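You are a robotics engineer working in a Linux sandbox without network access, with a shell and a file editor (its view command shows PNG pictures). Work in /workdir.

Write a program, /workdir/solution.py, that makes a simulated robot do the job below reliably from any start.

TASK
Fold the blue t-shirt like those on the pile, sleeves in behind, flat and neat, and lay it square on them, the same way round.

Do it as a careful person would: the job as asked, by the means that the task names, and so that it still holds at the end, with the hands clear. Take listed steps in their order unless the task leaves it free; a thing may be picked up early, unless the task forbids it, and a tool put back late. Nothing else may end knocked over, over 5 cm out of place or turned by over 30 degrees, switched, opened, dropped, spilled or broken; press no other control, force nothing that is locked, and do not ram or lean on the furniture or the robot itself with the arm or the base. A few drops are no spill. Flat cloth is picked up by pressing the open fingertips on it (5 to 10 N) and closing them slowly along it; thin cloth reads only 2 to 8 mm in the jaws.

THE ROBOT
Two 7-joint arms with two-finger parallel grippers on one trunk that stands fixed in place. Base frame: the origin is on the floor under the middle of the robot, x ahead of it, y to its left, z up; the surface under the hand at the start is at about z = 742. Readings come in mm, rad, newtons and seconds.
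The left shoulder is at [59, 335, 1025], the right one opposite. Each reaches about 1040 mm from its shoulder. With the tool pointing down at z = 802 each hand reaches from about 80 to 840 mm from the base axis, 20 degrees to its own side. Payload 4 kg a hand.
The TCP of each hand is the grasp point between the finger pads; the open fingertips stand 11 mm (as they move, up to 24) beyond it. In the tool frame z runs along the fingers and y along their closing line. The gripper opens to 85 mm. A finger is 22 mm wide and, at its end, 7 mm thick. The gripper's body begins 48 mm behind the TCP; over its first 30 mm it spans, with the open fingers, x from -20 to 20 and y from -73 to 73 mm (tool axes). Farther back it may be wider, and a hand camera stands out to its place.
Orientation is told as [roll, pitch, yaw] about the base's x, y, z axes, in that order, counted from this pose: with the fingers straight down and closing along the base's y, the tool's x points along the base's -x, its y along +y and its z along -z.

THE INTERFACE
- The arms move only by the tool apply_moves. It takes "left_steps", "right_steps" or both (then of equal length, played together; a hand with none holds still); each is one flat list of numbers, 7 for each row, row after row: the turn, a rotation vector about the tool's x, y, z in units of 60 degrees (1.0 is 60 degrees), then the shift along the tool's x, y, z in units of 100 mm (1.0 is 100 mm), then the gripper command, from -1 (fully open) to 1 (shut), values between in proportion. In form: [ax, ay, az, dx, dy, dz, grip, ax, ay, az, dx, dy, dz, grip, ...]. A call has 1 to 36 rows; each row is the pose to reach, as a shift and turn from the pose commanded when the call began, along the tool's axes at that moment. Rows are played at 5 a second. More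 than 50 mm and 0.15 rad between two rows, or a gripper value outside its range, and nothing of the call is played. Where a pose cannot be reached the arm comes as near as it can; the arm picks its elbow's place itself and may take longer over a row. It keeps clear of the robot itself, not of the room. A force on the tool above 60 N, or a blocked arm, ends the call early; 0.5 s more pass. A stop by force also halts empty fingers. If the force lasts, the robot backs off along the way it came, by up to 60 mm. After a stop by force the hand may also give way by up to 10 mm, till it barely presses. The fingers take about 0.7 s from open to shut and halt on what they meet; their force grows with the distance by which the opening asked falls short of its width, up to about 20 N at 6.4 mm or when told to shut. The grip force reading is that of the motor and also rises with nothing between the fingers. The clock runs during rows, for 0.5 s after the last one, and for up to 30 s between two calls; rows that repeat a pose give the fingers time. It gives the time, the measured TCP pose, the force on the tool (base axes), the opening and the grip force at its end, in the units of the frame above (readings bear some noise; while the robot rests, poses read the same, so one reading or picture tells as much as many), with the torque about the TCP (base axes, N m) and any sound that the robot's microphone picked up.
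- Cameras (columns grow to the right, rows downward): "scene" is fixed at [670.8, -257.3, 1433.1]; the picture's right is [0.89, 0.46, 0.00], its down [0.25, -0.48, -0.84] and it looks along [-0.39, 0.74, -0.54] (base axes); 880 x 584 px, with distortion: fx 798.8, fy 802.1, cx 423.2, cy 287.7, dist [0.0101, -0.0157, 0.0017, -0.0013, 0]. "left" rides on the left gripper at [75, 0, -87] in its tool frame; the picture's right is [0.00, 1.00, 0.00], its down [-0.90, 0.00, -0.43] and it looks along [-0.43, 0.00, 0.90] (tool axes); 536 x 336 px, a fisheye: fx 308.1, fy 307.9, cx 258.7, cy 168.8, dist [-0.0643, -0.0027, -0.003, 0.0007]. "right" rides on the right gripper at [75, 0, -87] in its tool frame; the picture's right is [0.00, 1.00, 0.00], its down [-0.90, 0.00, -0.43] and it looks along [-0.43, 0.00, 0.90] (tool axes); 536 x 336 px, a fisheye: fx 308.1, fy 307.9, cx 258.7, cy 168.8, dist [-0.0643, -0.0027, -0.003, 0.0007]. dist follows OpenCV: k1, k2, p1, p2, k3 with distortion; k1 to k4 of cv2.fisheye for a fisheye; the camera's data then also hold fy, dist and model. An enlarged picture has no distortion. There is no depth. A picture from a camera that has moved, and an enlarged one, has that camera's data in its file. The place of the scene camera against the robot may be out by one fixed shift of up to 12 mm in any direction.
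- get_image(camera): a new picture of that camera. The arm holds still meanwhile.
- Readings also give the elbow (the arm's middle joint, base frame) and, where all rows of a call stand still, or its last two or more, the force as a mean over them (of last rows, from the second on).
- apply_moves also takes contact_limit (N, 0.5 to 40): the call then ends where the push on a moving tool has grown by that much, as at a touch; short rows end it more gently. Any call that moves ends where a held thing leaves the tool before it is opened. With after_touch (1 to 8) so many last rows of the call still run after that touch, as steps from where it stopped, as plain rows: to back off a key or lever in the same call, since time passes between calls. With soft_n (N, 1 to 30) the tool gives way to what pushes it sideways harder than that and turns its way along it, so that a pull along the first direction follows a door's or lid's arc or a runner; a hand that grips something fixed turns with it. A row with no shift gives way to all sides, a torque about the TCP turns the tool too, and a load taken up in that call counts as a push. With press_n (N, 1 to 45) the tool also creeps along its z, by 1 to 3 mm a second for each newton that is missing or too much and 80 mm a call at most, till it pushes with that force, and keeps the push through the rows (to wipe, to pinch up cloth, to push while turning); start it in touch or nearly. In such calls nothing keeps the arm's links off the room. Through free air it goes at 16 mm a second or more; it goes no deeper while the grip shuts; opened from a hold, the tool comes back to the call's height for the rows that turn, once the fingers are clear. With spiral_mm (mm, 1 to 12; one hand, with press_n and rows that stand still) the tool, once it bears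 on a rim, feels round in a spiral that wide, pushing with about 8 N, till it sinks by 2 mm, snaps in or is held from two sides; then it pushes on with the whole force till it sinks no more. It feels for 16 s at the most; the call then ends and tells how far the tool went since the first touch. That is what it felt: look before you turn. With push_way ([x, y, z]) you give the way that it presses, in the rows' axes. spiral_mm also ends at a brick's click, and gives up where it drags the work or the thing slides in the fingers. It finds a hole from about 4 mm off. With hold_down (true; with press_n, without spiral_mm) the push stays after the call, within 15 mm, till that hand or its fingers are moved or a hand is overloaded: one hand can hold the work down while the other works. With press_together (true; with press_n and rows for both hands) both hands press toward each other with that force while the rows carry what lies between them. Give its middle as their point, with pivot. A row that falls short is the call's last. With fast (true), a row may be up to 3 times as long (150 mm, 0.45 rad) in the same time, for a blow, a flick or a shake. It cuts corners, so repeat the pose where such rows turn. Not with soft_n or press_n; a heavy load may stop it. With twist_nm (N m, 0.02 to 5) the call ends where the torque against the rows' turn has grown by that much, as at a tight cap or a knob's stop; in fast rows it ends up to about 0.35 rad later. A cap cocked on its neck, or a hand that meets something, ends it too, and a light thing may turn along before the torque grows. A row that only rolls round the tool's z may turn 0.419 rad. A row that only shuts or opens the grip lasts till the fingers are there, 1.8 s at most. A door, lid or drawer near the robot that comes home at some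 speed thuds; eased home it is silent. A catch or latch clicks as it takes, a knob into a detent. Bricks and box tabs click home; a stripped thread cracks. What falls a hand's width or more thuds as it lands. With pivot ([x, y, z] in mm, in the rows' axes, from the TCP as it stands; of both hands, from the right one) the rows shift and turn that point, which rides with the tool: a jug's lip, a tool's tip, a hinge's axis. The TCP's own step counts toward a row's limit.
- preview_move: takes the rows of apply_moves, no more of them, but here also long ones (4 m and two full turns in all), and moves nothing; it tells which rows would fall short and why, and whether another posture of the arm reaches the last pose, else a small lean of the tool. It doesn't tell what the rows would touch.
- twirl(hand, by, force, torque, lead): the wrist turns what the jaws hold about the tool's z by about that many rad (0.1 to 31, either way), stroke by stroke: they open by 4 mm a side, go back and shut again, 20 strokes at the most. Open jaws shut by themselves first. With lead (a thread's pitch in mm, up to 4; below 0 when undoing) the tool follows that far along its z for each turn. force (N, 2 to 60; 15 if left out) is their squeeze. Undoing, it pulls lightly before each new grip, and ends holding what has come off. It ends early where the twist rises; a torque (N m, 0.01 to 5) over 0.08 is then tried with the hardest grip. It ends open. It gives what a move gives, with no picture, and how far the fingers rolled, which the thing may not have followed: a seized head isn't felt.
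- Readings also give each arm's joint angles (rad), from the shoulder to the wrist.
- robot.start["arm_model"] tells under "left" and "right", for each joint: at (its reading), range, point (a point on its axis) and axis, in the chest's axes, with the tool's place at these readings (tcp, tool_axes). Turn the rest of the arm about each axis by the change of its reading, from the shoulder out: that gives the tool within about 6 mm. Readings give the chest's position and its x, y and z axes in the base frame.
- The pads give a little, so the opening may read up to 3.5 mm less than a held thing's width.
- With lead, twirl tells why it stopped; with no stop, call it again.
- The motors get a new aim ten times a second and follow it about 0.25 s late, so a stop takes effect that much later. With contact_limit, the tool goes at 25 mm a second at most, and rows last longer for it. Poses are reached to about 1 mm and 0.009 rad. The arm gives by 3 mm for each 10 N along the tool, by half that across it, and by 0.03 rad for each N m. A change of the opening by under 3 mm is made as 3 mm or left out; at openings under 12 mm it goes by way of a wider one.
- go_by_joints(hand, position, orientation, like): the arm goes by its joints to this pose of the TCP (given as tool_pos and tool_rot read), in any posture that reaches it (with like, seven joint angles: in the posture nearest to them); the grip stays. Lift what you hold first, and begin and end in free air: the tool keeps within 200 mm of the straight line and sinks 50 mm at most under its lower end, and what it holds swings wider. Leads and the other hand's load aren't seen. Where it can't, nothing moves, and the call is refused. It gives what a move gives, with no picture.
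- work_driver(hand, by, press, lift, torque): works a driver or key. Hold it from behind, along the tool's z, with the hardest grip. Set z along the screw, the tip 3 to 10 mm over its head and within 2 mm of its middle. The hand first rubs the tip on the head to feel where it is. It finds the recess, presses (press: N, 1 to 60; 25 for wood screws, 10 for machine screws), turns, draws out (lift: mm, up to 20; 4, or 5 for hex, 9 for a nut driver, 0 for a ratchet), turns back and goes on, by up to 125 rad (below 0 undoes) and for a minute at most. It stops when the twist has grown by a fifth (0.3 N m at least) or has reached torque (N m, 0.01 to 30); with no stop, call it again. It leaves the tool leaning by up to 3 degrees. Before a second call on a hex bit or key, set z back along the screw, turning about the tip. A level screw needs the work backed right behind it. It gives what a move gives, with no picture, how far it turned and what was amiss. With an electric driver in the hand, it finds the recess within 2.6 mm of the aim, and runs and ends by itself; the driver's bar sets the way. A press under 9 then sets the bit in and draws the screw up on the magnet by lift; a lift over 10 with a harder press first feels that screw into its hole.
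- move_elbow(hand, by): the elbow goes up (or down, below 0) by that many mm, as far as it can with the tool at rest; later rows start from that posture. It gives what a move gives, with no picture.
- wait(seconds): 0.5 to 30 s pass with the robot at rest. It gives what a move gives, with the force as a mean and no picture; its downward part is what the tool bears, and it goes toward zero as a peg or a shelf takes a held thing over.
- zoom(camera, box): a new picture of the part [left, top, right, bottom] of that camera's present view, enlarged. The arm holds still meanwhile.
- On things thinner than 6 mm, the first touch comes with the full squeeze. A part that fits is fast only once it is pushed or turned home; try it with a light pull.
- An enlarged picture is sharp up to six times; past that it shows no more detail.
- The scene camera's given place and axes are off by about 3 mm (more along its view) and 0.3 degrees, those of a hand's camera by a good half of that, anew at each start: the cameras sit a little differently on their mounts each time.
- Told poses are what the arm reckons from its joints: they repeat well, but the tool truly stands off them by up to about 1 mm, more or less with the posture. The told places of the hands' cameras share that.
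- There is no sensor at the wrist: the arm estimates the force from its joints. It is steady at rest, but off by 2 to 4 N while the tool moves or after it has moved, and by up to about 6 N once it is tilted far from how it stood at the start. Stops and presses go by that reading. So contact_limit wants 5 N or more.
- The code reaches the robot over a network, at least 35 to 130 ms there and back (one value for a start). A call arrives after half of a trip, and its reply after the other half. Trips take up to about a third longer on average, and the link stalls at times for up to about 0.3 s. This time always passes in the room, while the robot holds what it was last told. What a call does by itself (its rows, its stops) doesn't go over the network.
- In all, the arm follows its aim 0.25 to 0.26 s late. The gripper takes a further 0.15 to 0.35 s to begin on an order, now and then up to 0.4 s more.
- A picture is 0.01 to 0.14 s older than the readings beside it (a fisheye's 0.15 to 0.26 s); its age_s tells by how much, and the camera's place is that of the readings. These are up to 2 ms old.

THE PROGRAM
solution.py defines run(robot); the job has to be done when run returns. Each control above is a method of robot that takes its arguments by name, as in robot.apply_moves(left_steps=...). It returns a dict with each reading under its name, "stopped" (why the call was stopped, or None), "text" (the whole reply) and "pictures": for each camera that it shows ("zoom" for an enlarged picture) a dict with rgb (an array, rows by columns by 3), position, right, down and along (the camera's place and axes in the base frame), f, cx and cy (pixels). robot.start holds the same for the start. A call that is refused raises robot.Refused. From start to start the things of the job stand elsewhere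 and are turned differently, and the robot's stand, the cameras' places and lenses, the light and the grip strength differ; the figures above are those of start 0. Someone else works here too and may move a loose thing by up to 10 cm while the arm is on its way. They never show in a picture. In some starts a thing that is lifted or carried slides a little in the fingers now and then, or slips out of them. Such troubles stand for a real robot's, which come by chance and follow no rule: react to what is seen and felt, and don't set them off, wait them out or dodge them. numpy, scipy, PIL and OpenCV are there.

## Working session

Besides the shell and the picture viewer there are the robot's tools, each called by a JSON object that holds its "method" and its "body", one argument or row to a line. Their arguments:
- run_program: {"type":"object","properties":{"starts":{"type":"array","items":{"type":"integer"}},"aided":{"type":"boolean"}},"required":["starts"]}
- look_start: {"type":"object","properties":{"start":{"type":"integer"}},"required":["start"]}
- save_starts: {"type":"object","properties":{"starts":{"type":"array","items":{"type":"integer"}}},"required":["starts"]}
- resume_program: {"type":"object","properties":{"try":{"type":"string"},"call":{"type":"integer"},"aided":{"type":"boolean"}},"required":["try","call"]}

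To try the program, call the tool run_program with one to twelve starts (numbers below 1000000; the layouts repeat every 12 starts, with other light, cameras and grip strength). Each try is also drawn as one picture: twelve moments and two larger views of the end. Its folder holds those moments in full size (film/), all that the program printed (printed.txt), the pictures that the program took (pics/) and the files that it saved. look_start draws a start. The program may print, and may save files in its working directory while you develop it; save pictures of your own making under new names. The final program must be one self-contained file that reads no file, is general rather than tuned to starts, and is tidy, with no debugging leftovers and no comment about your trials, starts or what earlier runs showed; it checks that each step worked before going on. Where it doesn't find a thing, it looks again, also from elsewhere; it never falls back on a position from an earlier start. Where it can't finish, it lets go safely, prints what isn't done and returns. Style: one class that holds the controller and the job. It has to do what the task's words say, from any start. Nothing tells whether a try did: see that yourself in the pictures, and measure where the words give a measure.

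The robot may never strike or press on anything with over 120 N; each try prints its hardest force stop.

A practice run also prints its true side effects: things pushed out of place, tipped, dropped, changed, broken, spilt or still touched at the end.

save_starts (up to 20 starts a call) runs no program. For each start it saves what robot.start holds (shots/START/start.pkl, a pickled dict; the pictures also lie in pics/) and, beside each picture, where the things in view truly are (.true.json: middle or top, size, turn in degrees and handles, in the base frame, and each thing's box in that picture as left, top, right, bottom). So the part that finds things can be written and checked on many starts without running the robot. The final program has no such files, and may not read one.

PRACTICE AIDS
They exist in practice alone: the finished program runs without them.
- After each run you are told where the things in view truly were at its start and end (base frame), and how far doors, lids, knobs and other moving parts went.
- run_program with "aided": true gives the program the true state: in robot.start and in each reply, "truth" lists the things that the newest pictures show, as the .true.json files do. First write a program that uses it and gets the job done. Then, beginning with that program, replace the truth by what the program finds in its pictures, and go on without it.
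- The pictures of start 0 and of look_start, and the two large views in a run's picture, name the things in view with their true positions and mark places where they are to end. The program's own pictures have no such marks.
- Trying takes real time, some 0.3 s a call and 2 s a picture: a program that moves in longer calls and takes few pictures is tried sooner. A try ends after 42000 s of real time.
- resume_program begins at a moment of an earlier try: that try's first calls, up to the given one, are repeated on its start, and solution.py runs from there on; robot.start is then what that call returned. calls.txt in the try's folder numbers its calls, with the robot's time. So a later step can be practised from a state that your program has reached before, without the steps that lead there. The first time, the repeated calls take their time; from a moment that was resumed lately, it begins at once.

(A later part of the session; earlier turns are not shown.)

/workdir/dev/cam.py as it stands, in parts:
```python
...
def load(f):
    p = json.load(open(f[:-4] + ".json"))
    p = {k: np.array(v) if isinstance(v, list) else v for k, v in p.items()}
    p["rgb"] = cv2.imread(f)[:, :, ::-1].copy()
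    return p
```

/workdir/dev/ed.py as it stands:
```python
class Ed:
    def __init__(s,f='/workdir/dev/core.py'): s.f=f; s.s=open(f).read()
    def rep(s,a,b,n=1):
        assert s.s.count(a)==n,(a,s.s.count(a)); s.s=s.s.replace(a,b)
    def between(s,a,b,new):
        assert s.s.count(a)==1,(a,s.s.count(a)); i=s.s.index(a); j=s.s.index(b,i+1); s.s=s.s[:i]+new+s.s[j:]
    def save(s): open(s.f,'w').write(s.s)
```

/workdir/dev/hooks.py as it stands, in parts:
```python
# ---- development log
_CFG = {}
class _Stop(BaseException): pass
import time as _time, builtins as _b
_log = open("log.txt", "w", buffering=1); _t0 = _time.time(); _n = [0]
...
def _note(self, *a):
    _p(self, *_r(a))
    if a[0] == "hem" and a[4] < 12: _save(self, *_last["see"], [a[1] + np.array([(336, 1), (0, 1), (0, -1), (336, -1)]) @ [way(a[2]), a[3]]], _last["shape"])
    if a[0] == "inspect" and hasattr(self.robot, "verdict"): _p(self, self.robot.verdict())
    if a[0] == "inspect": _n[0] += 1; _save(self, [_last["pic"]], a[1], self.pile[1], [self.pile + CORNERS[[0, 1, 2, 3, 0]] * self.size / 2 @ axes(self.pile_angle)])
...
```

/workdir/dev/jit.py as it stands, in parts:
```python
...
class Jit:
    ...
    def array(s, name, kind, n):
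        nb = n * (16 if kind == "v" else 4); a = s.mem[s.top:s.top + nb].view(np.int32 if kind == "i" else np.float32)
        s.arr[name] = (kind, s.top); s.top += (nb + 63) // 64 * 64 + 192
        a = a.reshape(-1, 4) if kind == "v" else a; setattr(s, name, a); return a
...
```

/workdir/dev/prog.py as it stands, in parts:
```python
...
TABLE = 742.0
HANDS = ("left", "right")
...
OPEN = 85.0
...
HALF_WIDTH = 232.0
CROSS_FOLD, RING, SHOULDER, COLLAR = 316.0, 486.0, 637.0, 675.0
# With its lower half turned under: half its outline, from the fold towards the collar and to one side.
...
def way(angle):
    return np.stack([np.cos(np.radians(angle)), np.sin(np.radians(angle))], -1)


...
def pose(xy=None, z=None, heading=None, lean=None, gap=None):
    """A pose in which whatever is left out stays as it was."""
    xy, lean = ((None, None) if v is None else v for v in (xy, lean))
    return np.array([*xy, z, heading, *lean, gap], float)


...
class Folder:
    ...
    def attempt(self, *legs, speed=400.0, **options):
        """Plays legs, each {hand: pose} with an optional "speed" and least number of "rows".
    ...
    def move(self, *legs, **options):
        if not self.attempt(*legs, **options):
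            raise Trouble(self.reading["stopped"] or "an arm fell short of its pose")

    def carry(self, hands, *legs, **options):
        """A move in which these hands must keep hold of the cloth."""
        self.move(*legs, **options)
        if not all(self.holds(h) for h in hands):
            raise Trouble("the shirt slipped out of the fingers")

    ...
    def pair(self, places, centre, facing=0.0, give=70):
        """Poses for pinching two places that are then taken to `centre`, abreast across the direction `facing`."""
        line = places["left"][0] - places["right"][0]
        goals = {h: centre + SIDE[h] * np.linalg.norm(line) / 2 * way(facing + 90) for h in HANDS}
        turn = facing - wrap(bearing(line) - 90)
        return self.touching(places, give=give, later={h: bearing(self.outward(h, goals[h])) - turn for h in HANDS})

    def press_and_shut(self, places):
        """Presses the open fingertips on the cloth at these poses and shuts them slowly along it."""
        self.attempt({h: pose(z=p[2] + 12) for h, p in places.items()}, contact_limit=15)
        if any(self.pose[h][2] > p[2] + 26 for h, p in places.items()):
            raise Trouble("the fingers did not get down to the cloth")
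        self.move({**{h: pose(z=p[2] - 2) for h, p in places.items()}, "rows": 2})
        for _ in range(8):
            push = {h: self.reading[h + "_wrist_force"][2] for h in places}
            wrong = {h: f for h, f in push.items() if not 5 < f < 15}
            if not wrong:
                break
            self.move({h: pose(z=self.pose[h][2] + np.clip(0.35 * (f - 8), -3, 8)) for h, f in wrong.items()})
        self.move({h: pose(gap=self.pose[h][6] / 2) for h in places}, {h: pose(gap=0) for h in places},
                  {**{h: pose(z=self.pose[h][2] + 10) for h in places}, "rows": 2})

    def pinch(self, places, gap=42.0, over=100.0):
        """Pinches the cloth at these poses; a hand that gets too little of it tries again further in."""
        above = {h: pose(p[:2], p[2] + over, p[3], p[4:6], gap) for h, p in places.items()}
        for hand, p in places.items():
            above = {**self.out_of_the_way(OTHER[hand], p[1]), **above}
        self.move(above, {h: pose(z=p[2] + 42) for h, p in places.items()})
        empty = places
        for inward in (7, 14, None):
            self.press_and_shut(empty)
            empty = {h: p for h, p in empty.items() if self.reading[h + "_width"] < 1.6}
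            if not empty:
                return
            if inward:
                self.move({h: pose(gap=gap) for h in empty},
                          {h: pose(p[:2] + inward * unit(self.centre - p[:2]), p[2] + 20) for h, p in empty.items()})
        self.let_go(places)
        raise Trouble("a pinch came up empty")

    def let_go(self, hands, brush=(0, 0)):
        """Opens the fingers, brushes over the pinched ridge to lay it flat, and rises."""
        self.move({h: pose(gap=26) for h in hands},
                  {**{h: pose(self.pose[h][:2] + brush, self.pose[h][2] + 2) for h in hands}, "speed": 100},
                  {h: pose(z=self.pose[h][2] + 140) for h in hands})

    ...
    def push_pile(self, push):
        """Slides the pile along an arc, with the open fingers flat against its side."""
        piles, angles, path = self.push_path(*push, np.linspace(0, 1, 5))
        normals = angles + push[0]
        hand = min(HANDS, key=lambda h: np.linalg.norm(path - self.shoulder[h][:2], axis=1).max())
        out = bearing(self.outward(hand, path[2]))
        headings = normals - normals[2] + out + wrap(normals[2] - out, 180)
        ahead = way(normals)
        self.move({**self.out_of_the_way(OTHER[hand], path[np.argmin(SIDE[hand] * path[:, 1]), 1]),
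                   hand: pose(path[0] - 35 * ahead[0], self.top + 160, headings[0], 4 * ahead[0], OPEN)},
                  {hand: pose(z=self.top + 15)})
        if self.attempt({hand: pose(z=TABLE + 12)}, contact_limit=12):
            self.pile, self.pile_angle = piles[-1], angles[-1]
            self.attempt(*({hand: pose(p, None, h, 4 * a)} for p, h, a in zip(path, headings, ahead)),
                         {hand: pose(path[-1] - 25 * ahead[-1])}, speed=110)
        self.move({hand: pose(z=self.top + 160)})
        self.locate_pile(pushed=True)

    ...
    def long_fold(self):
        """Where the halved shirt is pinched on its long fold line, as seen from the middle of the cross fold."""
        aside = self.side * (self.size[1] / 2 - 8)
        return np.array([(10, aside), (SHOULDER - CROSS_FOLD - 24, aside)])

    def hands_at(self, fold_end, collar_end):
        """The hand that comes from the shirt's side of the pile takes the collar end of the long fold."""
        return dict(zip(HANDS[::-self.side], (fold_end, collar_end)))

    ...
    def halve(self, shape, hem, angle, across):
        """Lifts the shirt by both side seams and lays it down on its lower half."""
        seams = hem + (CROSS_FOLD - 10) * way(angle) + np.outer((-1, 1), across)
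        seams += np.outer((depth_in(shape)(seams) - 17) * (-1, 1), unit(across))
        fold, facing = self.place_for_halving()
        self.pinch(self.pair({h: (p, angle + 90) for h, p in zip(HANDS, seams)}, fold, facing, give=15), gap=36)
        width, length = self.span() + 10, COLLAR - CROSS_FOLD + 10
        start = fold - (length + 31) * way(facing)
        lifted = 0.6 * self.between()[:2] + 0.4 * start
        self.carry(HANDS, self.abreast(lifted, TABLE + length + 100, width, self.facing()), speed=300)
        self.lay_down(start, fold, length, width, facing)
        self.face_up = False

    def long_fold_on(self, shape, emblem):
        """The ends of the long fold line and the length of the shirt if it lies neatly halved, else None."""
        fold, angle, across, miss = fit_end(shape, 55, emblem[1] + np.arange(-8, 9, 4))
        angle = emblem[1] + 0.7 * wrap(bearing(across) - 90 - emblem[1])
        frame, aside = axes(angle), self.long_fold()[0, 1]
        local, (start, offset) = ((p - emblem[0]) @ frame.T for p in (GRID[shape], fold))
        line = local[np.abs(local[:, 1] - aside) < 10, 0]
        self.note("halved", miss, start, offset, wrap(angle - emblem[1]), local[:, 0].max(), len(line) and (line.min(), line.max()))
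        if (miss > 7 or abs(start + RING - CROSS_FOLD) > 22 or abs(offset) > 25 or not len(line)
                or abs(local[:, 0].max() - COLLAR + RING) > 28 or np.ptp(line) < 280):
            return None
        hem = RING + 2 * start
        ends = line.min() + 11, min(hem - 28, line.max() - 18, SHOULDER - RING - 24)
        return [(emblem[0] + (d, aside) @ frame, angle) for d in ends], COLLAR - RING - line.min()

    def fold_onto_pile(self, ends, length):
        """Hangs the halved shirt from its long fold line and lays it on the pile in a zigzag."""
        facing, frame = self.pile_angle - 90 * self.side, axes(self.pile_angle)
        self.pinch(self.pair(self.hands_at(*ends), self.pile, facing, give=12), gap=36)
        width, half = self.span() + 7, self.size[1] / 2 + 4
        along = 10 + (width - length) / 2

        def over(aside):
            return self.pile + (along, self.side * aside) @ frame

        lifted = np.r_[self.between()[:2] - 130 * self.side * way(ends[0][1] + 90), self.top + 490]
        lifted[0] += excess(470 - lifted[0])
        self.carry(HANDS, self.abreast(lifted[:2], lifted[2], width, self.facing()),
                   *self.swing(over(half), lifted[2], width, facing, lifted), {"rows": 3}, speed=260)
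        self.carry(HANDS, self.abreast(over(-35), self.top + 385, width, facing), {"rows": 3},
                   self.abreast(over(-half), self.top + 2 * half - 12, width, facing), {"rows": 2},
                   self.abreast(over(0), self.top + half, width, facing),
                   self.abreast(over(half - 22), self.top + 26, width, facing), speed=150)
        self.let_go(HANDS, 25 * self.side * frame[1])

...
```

View /workdir/v/a.png

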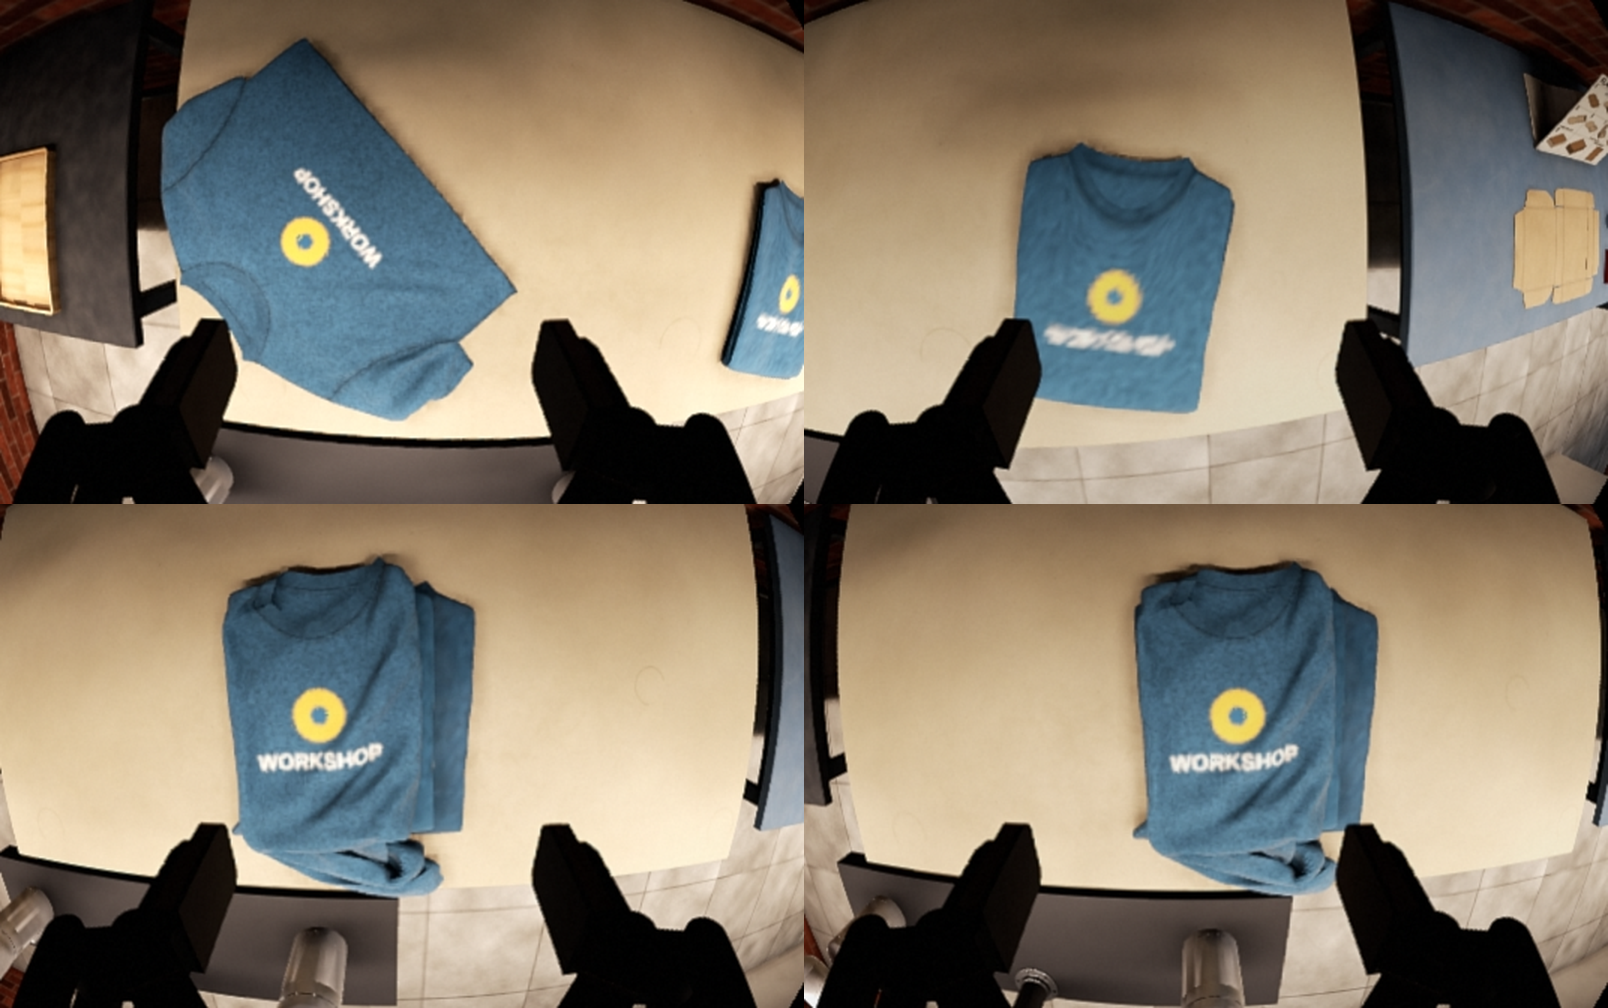

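```bash
cd /workdir; for s in 110 117; do tail -42 runs/010_start$s/log.txt | cut -c1-200 | grep -v "85\] F.*85\] F" | tail -24; echo; done; cat runs/008_start7/printed.txt | cut -c1-200 | head -40; python3 -c "
import json
d=json.load(open('shots/1/pics/000_scene.true.json'))
print(json.dumps(d)[:1500])"
```

```text
[5219 t=207.6] > pinch {'l': [644, 568, 742, 88, 0, 0], 'r': [632, -48, 742, 88, 0, 0]}
[5246 t=211.3]   mv l[644, 568, 741, 88, 0, 0, 32] F-1,4 w31.9 r[632, -48, 741, 88, 0, 0, 32] F-2,6 w31.9  
[5447 t=217.6]   mv l[644, 568, 751, 88, 0, 0, 0] F0,-0 w2.3 r[632, -48, 751, 88, 0, 0, 0] F1,-1 w4.2  
[5585 t=221.8]   mv l[636, 570, 756, 88, 0, 0, 0] F-1,0 w2.3 r[624, -50, 756, 88, 0, 0, 0] F0,0 w4.2  
[5657 t=226.6] > lay_on_pile
[5665 t=228.7]   mv r[470, -246, 1310, 0, 19, 0, 85] F-2,0 w85.1  
[5671 t=229.8]   truth {'centre': [484, 212, 751], 'own_corners': [[545, 575, 744], [400, 564, 744], [516, 16, 746], [480, 45, 747]], 'neck': [518, -87, 744]}
[5672 t=229.8] pile [427, -251] 5.5 [349, 267] 775.0
[5672 t=229.8] > push_pile [427, -246] 5.71
[5685 t=233.3]   truth {'centre': [484, 212, 751], 'own_corners': [[545, 575, 744], [400, 564, 744], [516, 16, 746], [480, 45, 747]], 'neck': [518, -87, 744]}
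[5687 t=233.3] see 10 area 172 ring True [[506, 90], -87.11]
[5687 t=233.3] > pinch {'l': [569, 268, 745, 0, -3, 0], 'r': [432, 269, 749, 0, 23, 0]}
[5715 t=236.5]   mv l[569, 268, 745, 0, -3, 0, 36] F-2,1 w36.5 r[432, 269, 748, 0, 23, 0, 36] F-2,3 w36.5  
[5740 t=237.2]   mv l[569, 268, 742, 0, -3, 0, 36] F-1,3 w36.5 r[432, 269, 747, 0, 23, 0, 36] F-3,4 w36.9  
[5762 t=238.0]   mv l[569, 268, 741, 0, -3, 0, 36] F-1,5 w36.5  
[5994 t=245.0]   mv l[569, 268, 751, 0, -3, 0, 0] F-2,-0 w5.7 r[432, 269, 757, 0, 23, 0, 0] F-0,0 w2.3  
[6170 t=251.5]   mv l[622, -162, 1164, 95, 1, -15, 0] F0,-1 w3.4 r[635, -301, 1164, 95, -1, 15, 0] F-0,0 w2.3  
[6268 t=255.1]   mv l[254, -197, 793, 95, 1, -15, 0] F-1,2 w3.4 r[268, -336, 793, 95, -1, 15, 0] F-0,0 w2.3  
[6340 t=263.1]   mv r[470, -311, 1310, 0, 19, 0, 85] F0,-0 w85.1  
[6343 t=264.1]   truth {'centre': [463, -259, 794], 'own_corners': [[521, -130, 783], [523, -388, 773], [597, -368, 766], [524, -212, 827]], 'neck': [643, -200, 795]}
[6347 t=266.0]   mv r[470, -191, 1310, 0, 19, 0, 85] F-2,-0 w85.1  
[6351 t=267.0]   truth {'centre': [463, -259, 794], 'own_corners': [[521, -130, 783], [523, -388, 773], [597, -368, 766], [524, -212, 827]], 'neck': [643, -200, 795]}
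[6351 t=267.0] inspect [[432, -251], -3.95, [410, 327]] [[417, -241], 13.6]
[6351 t=267.0] > push_pile [427, -246] 5.71

[4450 t=234.9] pile [565, -672] 7.21 [334, 262] 798.0
[4454 t=236.6]   mv r[550, -613, 978, -2, 21, -1, 85] F-2,1 w85.2 ('CUT', None, ['row 1 (row 1: joint 1 at its end (1 is at the shoulder); short by 29.0 mm and 0.192 rad)']) 
[4457 t=237.8]   mv r[551, -612, 892, -1, 21, -2, 85] F-1,2 w85.2 ('CUT', None, ['row 2 (row 2: joint 1 at its end (1 is at the shoulder); short by 65.0 mm and 0.0 rad)']) 
[4460 t=238.6]   mv r[551, -612, 948, -1, 21, -2, 85] F-1,1 w85.2  
[4462 t=239.4]   mv r[554, -613, 962, -1, 21, -2, 85] F-1,2 w85.2 ('CUT', None, ['row 1 (row 1: joint 1 at its end (1 is at the shoulder); short by 60.0 mm and 0.0 rad)']) 
[4467 t=240.5]   truth {'centre': [492, 60, 754], 'own_corners': [[476, -300, 744], [584, -273, 744], [521, 254, 743], [540, 221, 743]], 'neck': [493, 353, 744]}
[4468 t=240.5] pile [568, -672] 7.27 [334, 262] 798.0
[4470 t=241.5]   mv r[553, -615, 961, -2, 21, -2, 85] F0,1 w85.2 ('CUT', None, ['row 1 (row 1: joint 1 at its end (1 is at the shoulder); short by 28.0 mm and 0.175 rad)']) 
[4477 t=243.2]   mv r[554, -614, 868, -2, 21, -2, 85] F-2,0 w85.2 ('CUT', None, ['row 2 (row 2: joint 1 at its end (1 is at the shoulder); short by 47.0 mm and 0.0 rad)']) 
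[4479 t=244.0]   mv r[554, -614, 948, -2, 21, -2, 85] F-0,2 w85.2  
[4482 t=245.0]   mv r[556, -615, 967, -1, 21, -2, 85] F-2,2 w85.2 ('CUT', None, ['row 1 (row 1: joint 1 at its end (1 is at the shoulder); short by 55.0 mm and 0.0 rad)']) 
[4487 t=246.1]   truth {'centre': [492, 60, 754], 'own_corners': [[476, -300, 744], [584, -273, 744], [521, 254, 743], [540, 221, 743]], 'neck': [493, 353, 744]}
[4487 t=246.1] pile [566, -673] 7.08 [334, 262] 798.0
[4490 t=247.0]   mv r[557, -616, 966, -2, 21, -2, 85] F-2,3 w85.2 ('CUT', None, ['row 1 (row 1: joint 1 at its end (1 is at the shoulder); short by 29.0 mm and 0.192 rad)']) 
[4495 t=248.8]   mv r[557, -615, 871, -2, 21, -2, 85] F-1,1 w85.2 ('CUT', None, ['row 2 (row 2: joint 1 at its end (1 is at the shoulder); short by 48.0 mm and 0.0 rad)']) 
[4500 t=249.7]   mv r[557, -615, 948, -2, 21, -2, 85] F-3,1 w85.2  
[4502 t=250.6]   mv r[559, -617, 965, -1, 21, -2, 85] F-1,-1 w85.2 ('CUT', None, ['row 1 (row 1: joint 1 at its end (1 is at the shoulder); short by 56.0 mm and 0.017 rad)']) 
[4507 t=251.6]   truth {'centre': [492, 60, 754], 'own_corners': [[476, -300, 744], [584, -273, 744], [521, 254, 743], [540, 221, 743]], 'neck': [493, 353, 744]}
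[4507 t=251.6] pile [566, -673] 6.99 [334, 262] 798.0
[4507 t=251.6] TROUBLE in push_pile the pile does not slide into place
[4507 t=251.6] TROUBLE in lay_on_pile the pile does not slide into place
[4520 t=255.7]   truth {'centre': [492, 60, 754], 'own_corners': [[476, -300, 744], [584, -273, 744], [521, 254, 743], [540, 221, 743]], 'neck': [493, 353, 744]}
[4522 t=255.7] see 8 area 157 ring True None
[4522 t=255.7] fit [605, -281] 92.74 0.45

/workdir/runs/008_start7 begin 4946.5 ['pictures', 'arm_model']
end 4974.6
{"time_s": 0.0, "things": [{"name": "blue t-shirt", "centre": [438.0, -415.0, 783.0], "corners": [[576.0, -443.0, 744.0], [465.0, -298.0, 750.0], [308.0, -348.0, 755.0], [403.0, -523.0, 771.0]], "top_z": 883.0, "own_corners": [[312.0, -347.0, 744.0], [441.0, -396.0, 743.0], [339.0, -475.0, 745.0], [384.0, -324.0, 743.0]], "lies_open": 0.13, "neck": [574.0, -450.0, 751.0], "box": [150, 339, 407, 538]}]}
```

```bash
cd /workdir; python3 -c "
from PIL import Image
R='runs/012_start121/'
fs=[R+'top_02.png',R+'top_03.png']
W=Image.new('RGB',(1600,640+584))
for i,f in enumerate(fs):
    W.paste(Image.open(f).convert('RGB').resize((800,640),Image.LANCZOS),((i%2)*800,(i//2)*504))
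W.paste(Image.open(R+'film/10_304s.png').convert('RGB'),(0,640))
W.save('v/a.png')"
```

```text
(no output)
```

View /workdir/v/a.png

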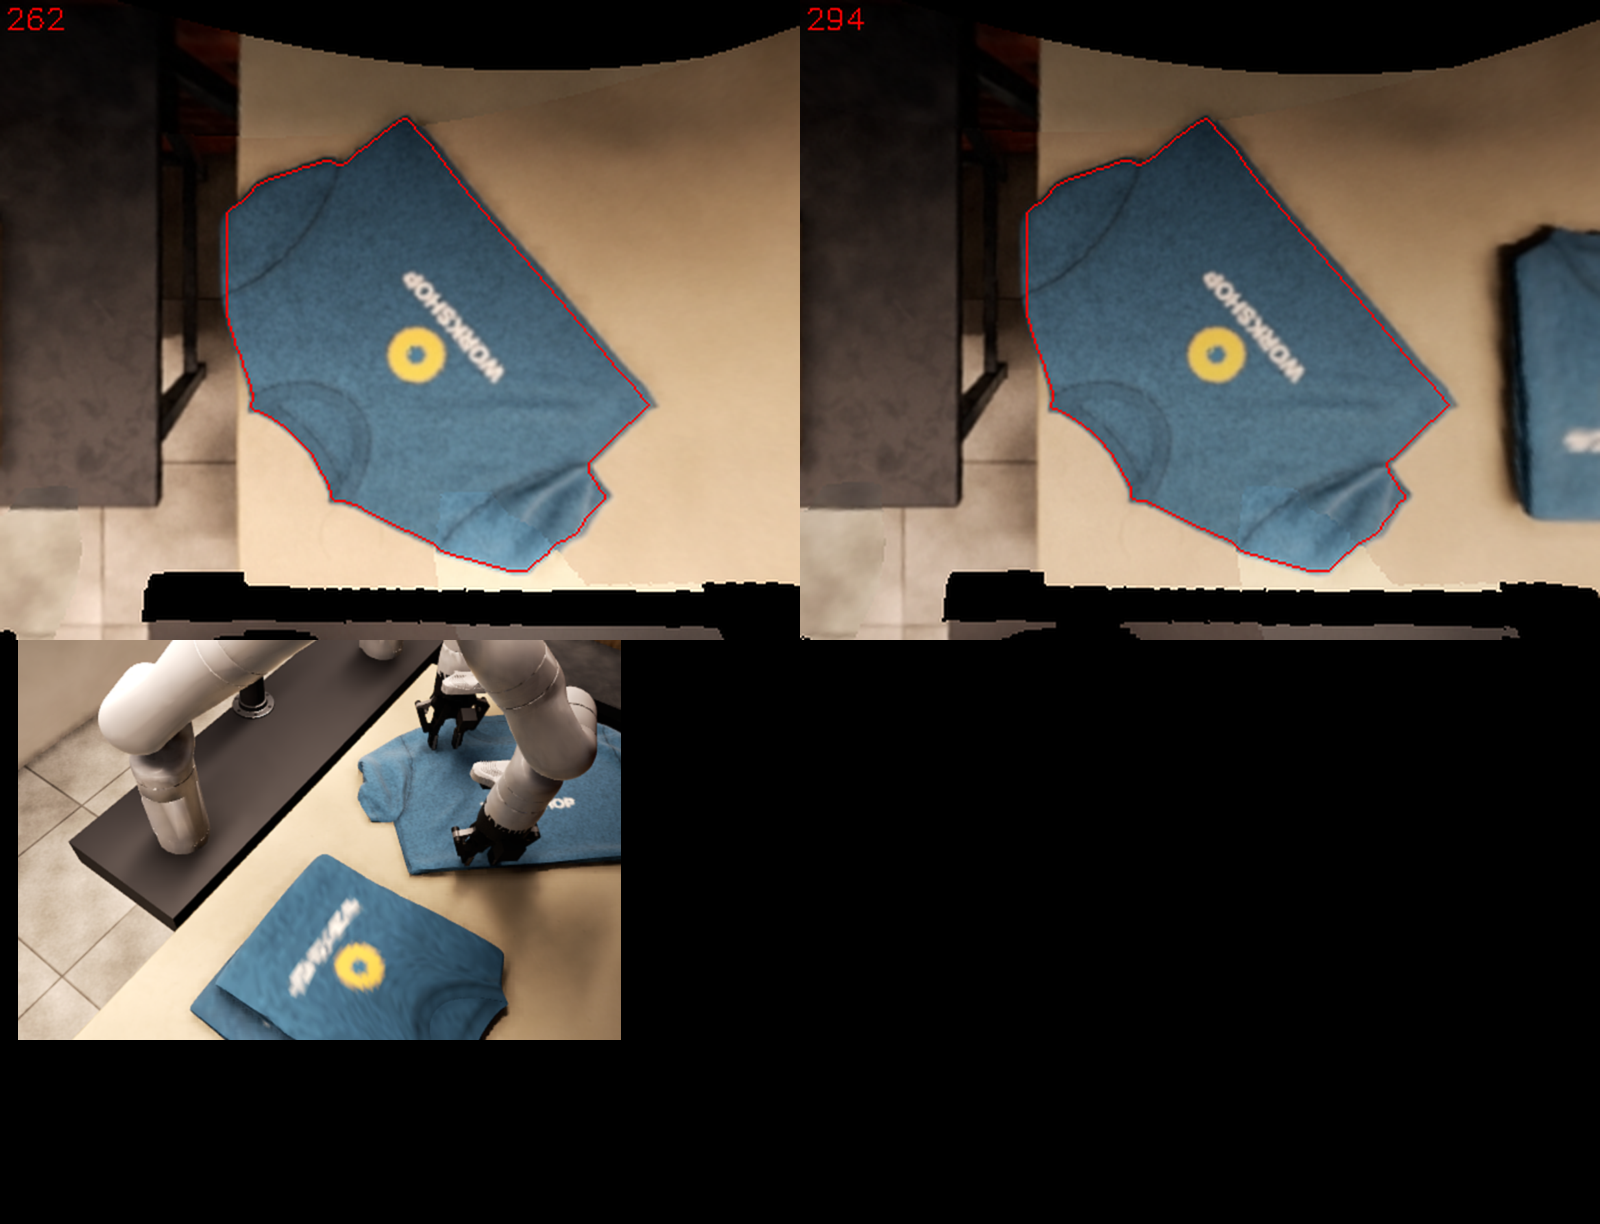

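```bash
cd /workdir; python3 -c "
from PIL import Image
R='runs/012_start121/pics/'
fs=[R+'184_right.png',R+'195_right.png',R+'204_right.png',R+'228_right.png']
W=Image.new('RGB',(1072,672))
for i,f in enumerate(fs):
    W.paste(Image.open(f).convert('RGB'),((i%2)*536,(i//2)*336))
W.save('v/a.png')"; python3 - <<'E'
import json,glob
for f in sorted(glob.glob('/workdir/shots/[0-9]/pics/000_*.true.json'))[:40]:
    for t in json.load(open(f))['things']:
        if 'folded' in t['name']: print(f[15:],{k:v for k,v in t.items() if k not in('box','name')})
E
grep -h -A7 "> push_pile" runs/011_start123/log.txt runs/010_start111/log.txt | sed -E 's/ q\[[^]]*\]//g' | cut -c1-200 | head -30
```

```text
0/pics/000_left.true.json {'centre': [530.0, 30.0, 771.0], 'size': [286.0, 372.0, 20.0], 'yaw': -83.0, 'tilt': 0, 'foot_top_z': [762.0, 781.0]}
0/pics/000_left.true.json {'centre': [534.0, 30.0, 751.0], 'size': [286.0, 372.0, 20.0], 'yaw': -85.0, 'tilt': 0, 'foot_top_z': [738.0, 764.0]}
0/pics/000_right.true.json {'centre': [530.0, 30.0, 771.0], 'size': [286.0, 372.0, 20.0], 'yaw': -83.0, 'tilt': 0, 'foot_top_z': [762.0, 781.0]}
0/pics/000_right.true.json {'centre': [534.0, 30.0, 751.0], 'size': [286.0, 372.0, 20.0], 'yaw': -85.0, 'tilt': 0, 'foot_top_z': [738.0, 764.0]}
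0/pics/000_scene.true.json {'centre': [530.0, 30.0, 771.0], 'size': [286.0, 372.0, 20.0], 'yaw': -83.0, 'tilt': 0, 'foot_top_z': [762.0, 781.0]}
0/pics/000_scene.true.json {'centre': [534.0, 30.0, 751.0], 'size': [286.0, 372.0, 20.0], 'yaw': -85.0, 'tilt': 0, 'foot_top_z': [738.0, 764.0]}
2/pics/000_left.true.json {'centre': [428.0, -248.0, 771.0], 'size': [286.0, 372.0, 20.0], 'yaw': -84.0, 'tilt': 0, 'foot_top_z': [762.0, 781.0]}
2/pics/000_left.true.json {'centre': [433.0, -250.0, 751.0], 'size': [286.0, 372.0, 20.0], 'yaw': -87.0, 'tilt': 0, 'foot_top_z': [738.0, 764.0]}
2/pics/000_right.true.json {'centre': [428.0, -248.0, 771.0], 'size': [286.0, 372.0, 20.0], 'yaw': -84.0, 'tilt': 0, 'foot_top_z': [762.0, 781.0]}
2/pics/000_right.true.json {'centre': [433.0, -250.0, 751.0], 'size': [286.0, 372.0, 20.0], 'yaw': -87.0, 'tilt': 0, 'foot_top_z': [738.0, 764.0]}
2/pics/000_scene.true.json {'centre': [428.0, -248.0, 771.0], 'size': [286.0, 372.0, 20.0], 'yaw': -84.0, 'tilt': 0, 'foot_top_z': [762.0, 781.0]}
2/pics/000_scene.true.json {'centre': [433.0, -250.0, 751.0], 'size': [286.0, 372.0, 20.0], 'yaw': -87.0, 'tilt': 0, 'foot_top_z': [738.0, 764.0]}
3/pics/000_left.true.json {'centre': [549.0, 146.0, 771.0], 'size': [286.0, 372.0, 20.0], 'yaw': -110.0, 'tilt': 0, 'foot_top_z': [762.0, 781.0]}
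3/pics/000_left.true.json {'centre': [548.0, 146.0, 751.0], 'size': [286.0, 372.0, 20.0], 'yaw': -113.0, 'tilt': 0, 'foot_top_z': [738.0, 764.0]}
3/pics/000_right.true.json {'centre': [549.0, 146.0, 771.0], 'size': [286.0, 372.0, 20.0], 'yaw': -110.0, 'tilt': 0, 'foot_top_z': [762.0, 781.0]}
3/pics/000_right.true.json {'centre': [548.0, 146.0, 751.0], 'size': [286.0, 372.0, 20.0], 'yaw': -113.0, 'tilt': 0, 'foot_top_z': [738.0, 764.0]}
3/pics/000_scene.true.json {'centre': [549.0, 146.0, 771.0], 'size': [286.0, 372.0, 20.0], 'yaw': -110.0, 'tilt': 0, 'foot_top_z': [762.0, 781.0]}
3/pics/000_scene.true.json {'centre': [548.0, 146.0, 751.0], 'size': [286.0, 372.0, 20.0], 'yaw': -113.0, 'tilt': 0, 'foot_top_z': [738.0, 764.0]}
5/pics/000_left.true.json {'centre': [579.0, 155.0, 771.0], 'size': [286.0, 372.0, 20.0], 'yaw': -91.0, 'tilt': 0, 'foot_top_z': [762.0, 781.0]}
5/pics/000_left.true.json {'centre': [585.0, 146.0, 751.0], 'size': [286.0, 372.0, 20.0], 'yaw': -93.0, 'tilt': 0, 'foot_top_z': [738.0, 764.0]}
5/pics/000_right.true.json {'centre': [579.0, 155.0, 771.0], 'size': [286.0, 372.0, 20.0], 'yaw': -91.0, 'tilt': 0, 'foot_top_z': [762.0, 781.0]}
5/pics/000_right.true.json {'centre': [585.0, 146.0, 751.0], 'size': [286.0, 372.0, 20.0], 'yaw': -93.0, 'tilt': 0, 'foot_top_z': [738.0, 764.0]}
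5/pics/000_scene.true.json {'centre': [579.0, 155.0, 771.0], 'size': [286.0, 372.0, 20.0], 'yaw': -91.0, 'tilt': 0, 'foot_top_z': [762.0, 781.0]}
5/pics/000_scene.true.json {'centre': [585.0, 146.0, 751.0], 'size': [286.0, 372.0, 20.0], 'yaw': -93.0, 'tilt': 0, 'foot_top_z': [738.0, 764.0]}
6/pics/000_left.true.json {'centre': [556.0, -334.0, 771.0], 'size': [286.0, 372.0, 20.0], 'yaw': -88.0, 'tilt': 0, 'foot_top_z': [762.0, 781.0]}
6/pics/000_left.true.json {'centre': [561.0, -340.0, 751.0], 'size': [286.0, 372.0, 20.0], 'yaw': -90.0, 'tilt': 0, 'foot_top_z': [738.0, 764.0]}
6/pics/000_right.true.json {'centre': [556.0, -334.0, 771.0], 'size': [286.0, 372.0, 20.0], 'yaw': -88.0, 'tilt': 0, 'foot_top_z': [762.0, 781.0]}
6/pics/000_right.true.json {'centre': [561.0, -340.0, 751.0], 'size': [286.0, 372.0, 20.0], 'yaw': -90.0, 'tilt': 0, 'foot_top_z': [738.0, 764.0]}
6/pics/000_scene.true.json {'centre': [556.0, -334.0, 771.0], 'size': [286.0, 372.0, 20.0], 'yaw': -88.0, 'tilt': 0, 'foot_top_z': [762.0, 781.0]}
6/pics/000_scene.true.json {'centre': [561.0, -340.0, 751.0], 'size': [286.0, 372.0, 20.0], 'yaw': -90.0, 'tilt': 0, 'foot_top_z': [738.0, 764.0]}
7/pics/000_left.true.json {'centre': [518.0, -572.0, 771.0], 'size': [286.0, 372.0, 20.0], 'yaw': -72.0, 'tilt': 0, 'foot_top_z': [762.0, 781.0]}
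7/pics/000_left.true.json {'centre': [522.0, -581.0, 751.0], 'size': [286.0, 372.0, 20.0], 'yaw': -74.0, 'tilt': 0, 'foot_top_z': [738.0, 764.0]}
7/pics/000_right.true.json {'centre': [518.0, -572.0, 771.0], 'size': [286.0, 372.0, 20.0], 'yaw': -72.0, 'tilt': 0, 'foot_top_z': [762.0, 781.0]}
7/pics/000_right.true.json {'centre': [522.0, -581.0, 751.0], 'size': [286.0, 372.0, 20.0], 'yaw': -74.0, 'tilt': 0, 'foot_top_z': [738.0, 764.0]}
7/pics/000_scene.true.json {'centre': [518.0, -572.0, 771.0], 'size': [286.0, 372.0, 20.0], 'yaw': -72.0, 'tilt': 0, 'foot_top_z': [762.0, 781.0]}
7/pics/000_scene.true.json {'centre': [522.0, -581.0, 751.0], 'size': [286.0, 372.0, 20.0], 'yaw': -74.0, 'tilt': 0, 'foot_top_z': [738.0, 764.0]}
9/pics/000_left.true.json {'centre': [553.0, -707.0, 771.0], 'size': [286.0, 372.0, 20.0], 'yaw': -90.0, 'tilt': 0, 'foot_top_z': [762.0, 781.0]}
9/pics/000_left.true.json {'centre': [559.0, -716.0, 751.0], 'size': [286.0, 372.0, 20.0], 'yaw': -93.0, 'tilt': 0, 'foot_top_z': [738.0, 764.0]}
9/pics/000_right.true.json {'centre': [553.0, -707.0, 771.0], 'size': [286.0, 372.0, 20.0], 'yaw': -90.0, 'tilt': 0, 'foot_top_z': [762.0, 781.0]}
9/pics/000_right.true.json {'centre': [559.0, -716.0, 751.0], 'size': [286.0, 372.0, 20.0], 'yaw': -93.0, 'tilt': 0, 'foot_top_z': [738.0, 764.0]}
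9/pics/000_scene.true.json {'centre': [553.0, -707.0, 771.0], 'size': [286.0, 372.0, 20.0], 'yaw': -90.0, 'tilt': 0, 'foot_top_z': [762.0, 781.0]}
9/pics/000_scene.true.json {'centre': [559.0, -716.0, 751.0], 'size': [286.0, 372.0, 20.0], 'yaw': -93.0, 'tilt': 0, 'foot_top_z': [738.0, 764.0]}
[150 t=51.3] > push_pile [270, 260, 27]
[160 t=55.2]   mv l[608,318,793,-110,-1,-4,85] F2,-1,-1 w85.0 e[-2,3,0] r[530,-386,1260,0,14,0,85] F1,1,0 w85.0 e[-1,0,0]  
[167 t=57.3]   mv l[608,318,754,-110,-1,-4,85] F0,0,1 w85.0 e[-2,2,-1]  
[192 t=61.3]   mv l[496,59,754,-83,0,-4,85] F2,-4,5 w86.2 e[-1,-1,3]  
[198 t=62.5]   mv l[496,59,938,-83,0,-4,85] F1,0,-1 w85.0 e[-1,1,-1]  
[204 t=65.3]   mv l[530,240,1260,0,14,0,85] F2,-2,0 w85.0 e[1,-1,-1] r[517,-110,1260,0,12,0,85] F2,-0,1 w85.0 e[1,-1,0]  
[210 t=66.4] pile [520, -93] 4.6 [349, 270] 778.0
[218 t=69.1]   mv l[530,675,1260,0,14,0,85] F2,-2,2 w85.0 e[0,-1,0] r[530,-175,1260,0,14,0,85] F1,-1,1 w85.0 e[1,1,-1]  
--
[7829 t=356.4] > push_pile [90, 230, -18]
[7835 t=358.9]   mv r[535,-272,793,94,0,4,85] F1,-1,1 w85.0 e[0,0,-1]  
[7839 t=361.2]   mv r[535,-272,754,94,0,4,85] F2,-0,2 w85.0 e[0,0,-1]  
[7882 t=365.0]   mv r[499,-29,754,76,1,4,85] F1,-1,0 w85.0 e[0,1,-1]  
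[7884 t=366.2]   mv r[499,-29,938,76,1,4,85] F1,-1,-0 w84.6 e[-1,0,-1]  
[7894 t=370.3]   mv l[525,136,1260,0,14,0,85] F1,-2,-0 w85.0 e[2,0,0] r[530,-214,1260,0,14,0,85] F0,-0,1 w85.0 e[-1,0,0]  
[7894 t=370.3] > take_up_posture left
[7909 t=376.9]   mv l[525,136,1260,0,14,0,85] F1,-2,2 w85.0 e[0,-1,0] r[530,-214,1260,0,14,0,85] F2,-0,2 w85.0 e[-1,0,0]  
--
[133 t=26.0] > push_pile [546, -115] 0.0
[151 t=29.9]   mv l[546, 346, 787, 89, 0, -12, 85] F0,-1 w85.1 r[495, -388, 1290, 0, 14, 0, 85] F0,-0 w85.1  
[159 t=31.9]   mv l[546, 346, 752, 89, 0, -12, 85] F0,2 w85.1  
[195 t=35.6]   mv l[546, 56, 752, 89, 0, -12, 85] F0,-0 w85.1  
[204 t=36.9]   mv l[546, 56, 922, 89, 0, -12, 85] F-0,-2 w85.1  
[225 t=40.1]   mv l[495, 305, 1290, 0, 14, 0, 85] F1,0 w85.1 r[566, -114, 1310, 0, 21, 0, 85] F-0,3 w85.1  
[237 t=41.2]   truth {'centre': [512, 587, 783], 'own_corners': [[383, 649, 744], [515, 606, 743], [416, 522, 745], [454, 675, 743]], 'neck': [650, 559, 751]}
[237 t=41.2] pile [589, -111] -4.29 [350, 272] 772.0
```

View /workdir/v/a.png

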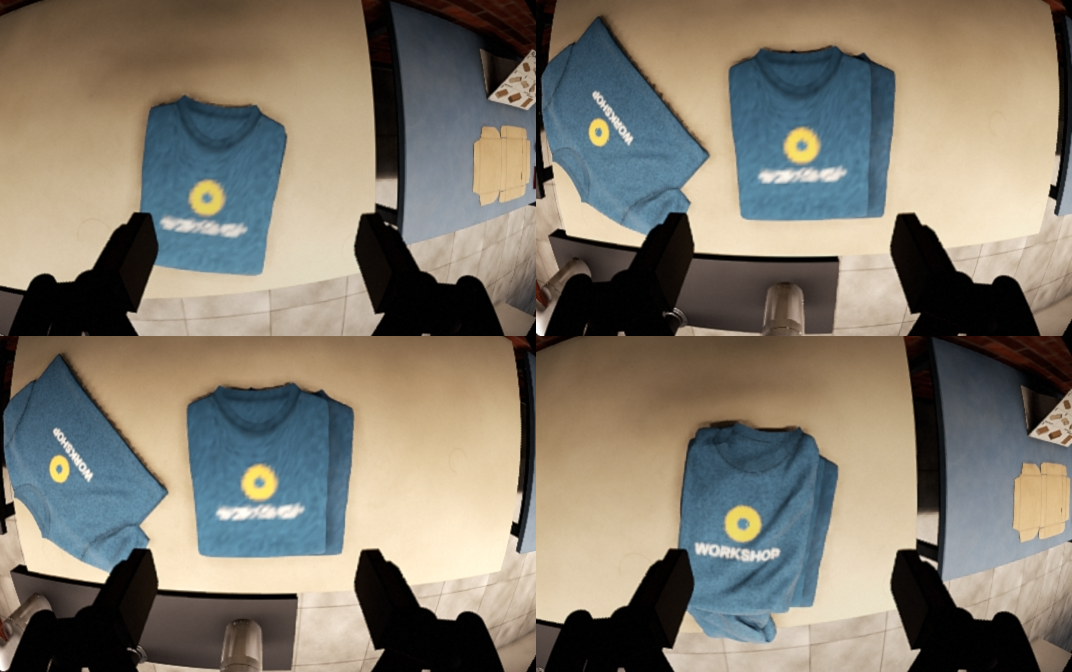

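```bash
cd /workdir; python3 - <<'E'
import sys; sys.path.insert(0,'dev')
from ed import Ed
e=Ed()
e.rep("CROSS_FOLD, RING, SHOULDER, COLLAR = 316.0, 486.0, 637.0, 675.0","CROSS_FOLD, RING, SHOULDER, COLLAR = 322.0, 486.0, 650.0, 682.0")
e.rep("seams = hem + (CROSS_FOLD - 10) * way(angle)","seams = hem + (CROSS_FOLD + 3) * way(angle)")
e.rep("""        hem = RING + 2 * start
        ends = line.min() + 11, min(hem - 28, line.max() - 18, SHOULDER - RING - 24)
""","""        hem = RING + 2 * start - 28
        ends = line.min() + 14, min(hem - 32, line.max() - 18)
""")
e.rep("np.array([(10, aside), (SHOULDER - CROSS_FOLD - 24, aside)])","np.array([(14, aside), (CROSS_FOLD - 60, aside)])")
e.rep("self.top + 160, headings[0], 4 * ahead[0], OPEN)","self.top + 160, headings[0], 10 * ahead[0], OPEN)")
e.rep("{hand: pose(z=TABLE + 12)}, contact_limit=12","{hand: pose(z=TABLE + 6)}, contact_limit=12")
e.rep("pose(p, None, h, 4 * a)","pose(p, None, h, 10 * a)")
e.rep("        self.move({hand: pose(z=self.top + 160)})\n","        self.attempt({hand: pose(z=self.top + 160)})\n")
e.rep("def press_and_shut(self, places):","def press_and_shut(self, places, force):")
e.rep("if not 5 < f < 15}","if not force - 3 < f < force + 7}")
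e.rep("np.clip(0.35 * (f - 8), -3, 8)","np.clip(0.35 * (f - force), -3, 8)")
e.rep("def pinch(self, places, gap=42.0, over=100.0):","def pinch(self, places, gap=42.0, over=100.0, force=8.0):")
e.rep("self.press_and_shut(empty)","self.press_and_shut(empty, force)")
e.rep("""        self.pinch(self.pair(self.hands_at(*ends), self.pile, facing, give=12), gap=36)
""","""        self.pinch_through(self.pair(self.hands_at(*ends), self.pile, facing, give=12))
""")
e.rep('''    def fold_onto_pile(self''','''    def pinch_through(self, places):
        """Pinches all layers of the halved shirt; the thickness in the fingers tells whether the lower ones came."""
        hand = HANDS[self.side < 0]
        for gap, force in ((54, 11), (70, 16), (84, 8)):
            self.pinch(places, gap, force=force)
            self.carry(HANDS, {**{h: pose(z=TABLE + 70) for h in HANDS}, "speed": 100})
            if self.reading[hand + "_width"] > 4.6 or gap == 84:
                return
            self.move({h: pose(z=TABLE + 8) for h in HANDS})
            self.let_go(HANDS)

    def fold_onto_pile(self''')
e.rep("along = 10 + (width - length) / 2","along = 14 + (width - 7 - length) / 2")
e.save()
e=Ed('/workdir/dev/hooks.py')
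e.rep('hasattr(self.robot, "verdict")','_LOCAL',2)
e.rep("_CFG = {}\n","_CFG = {}\n_LOCAL = __import__('os').path.exists('/workdir/dev/sim.py') and 'sim.py' in __import__('sys').argv[0]\n")
e.save()
E
./loc "8 1" flat=2 limit=260; grep -E "inspect|halved|TROUBLE|> pinch" sim/8/log.txt | cut -c1-200; ./rem 'dict(SHOTS=2, STOP="shake_out spread take_off_pile", LAST_STEP=200)'
```

```text
RESULT 8 bad t=84 awake=27 over(near,far,right,left)=[2, -18, -28, 8] neck=[146, 3] up=1.00 top=69 pile=0/0 maxF=21 KB=7000 wall=13 warn: []  
RESULT 1 bad t=118 awake=31 over(near,far,right,left)=[16, -7, 4, 31] neck=[142, 43] up=1.00 top=69 pile=12/3 maxF=21 KB=4000 wall=16 warn: []  
[3 t=30.0] > pinch {'l': [431, 463, 742, 86, 0, 0], 'r': [407, 29, 742, 86, 0, 0]} gap=36
[6 t=51.4] halved 1.3 -153.4 0.0 -0.2 186.1 [-153.7, 171.3]
[6 t=52.9] > pinch {'r': [600, 87, 744, 149, -7, 4], 'l': [377, 218, 744, -31, 7, -4]} 54 force=11
[13 t=84.1] inspect 805.0 [-8, 1] [-1, 13] [[-22, 6], 0.4]
1101:_CFG = dict(SHOTS=2, STOP="shake_out spread take_off_pile", LAST_STEP=200)
```

{"method": "resume_program", "body": {
  "try": "011_start121",
  "call": 111,
  "aided": true
}}

```text
start 121: the program ran to its end; ended at 362 s after 112 calls; force stops 0; side effects: none; picture: runs/013_start121/film.png
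truly, at the start (base frame, mm): blue t-shirt middle [438.0, -415.0, 783.0], its own corners (two of the hem, then the upper outer ends) [[312.0, -347.0, 744.0], [441.0, -396.0, 743.0], [339.0, -475.0, 745.0], [384.0, -324.0, 743.0]], the middle of its top edge [574.0, -450.0, 751.0], 13% lying open; folded blue t-shirt middle [437.0, -744.0, 771.0], turned -101.0 degrees; folded blue t-shirt middle [439.0, -752.0, 751.0], turned -103.0 degrees
truly, at the end (base frame, mm): blue t-shirt middle [430.0, -730.0, 795.0], its own corners (two of the hem, then the upper outer ends) [[558.0, -739.0, 784.0], [555.0, -777.0, 783.0], [497.0, -689.0, 782.0], [485.0, -813.0, 793.0]], the middle of its top edge [607.0, -752.0, 783.0], 27% lying open
```

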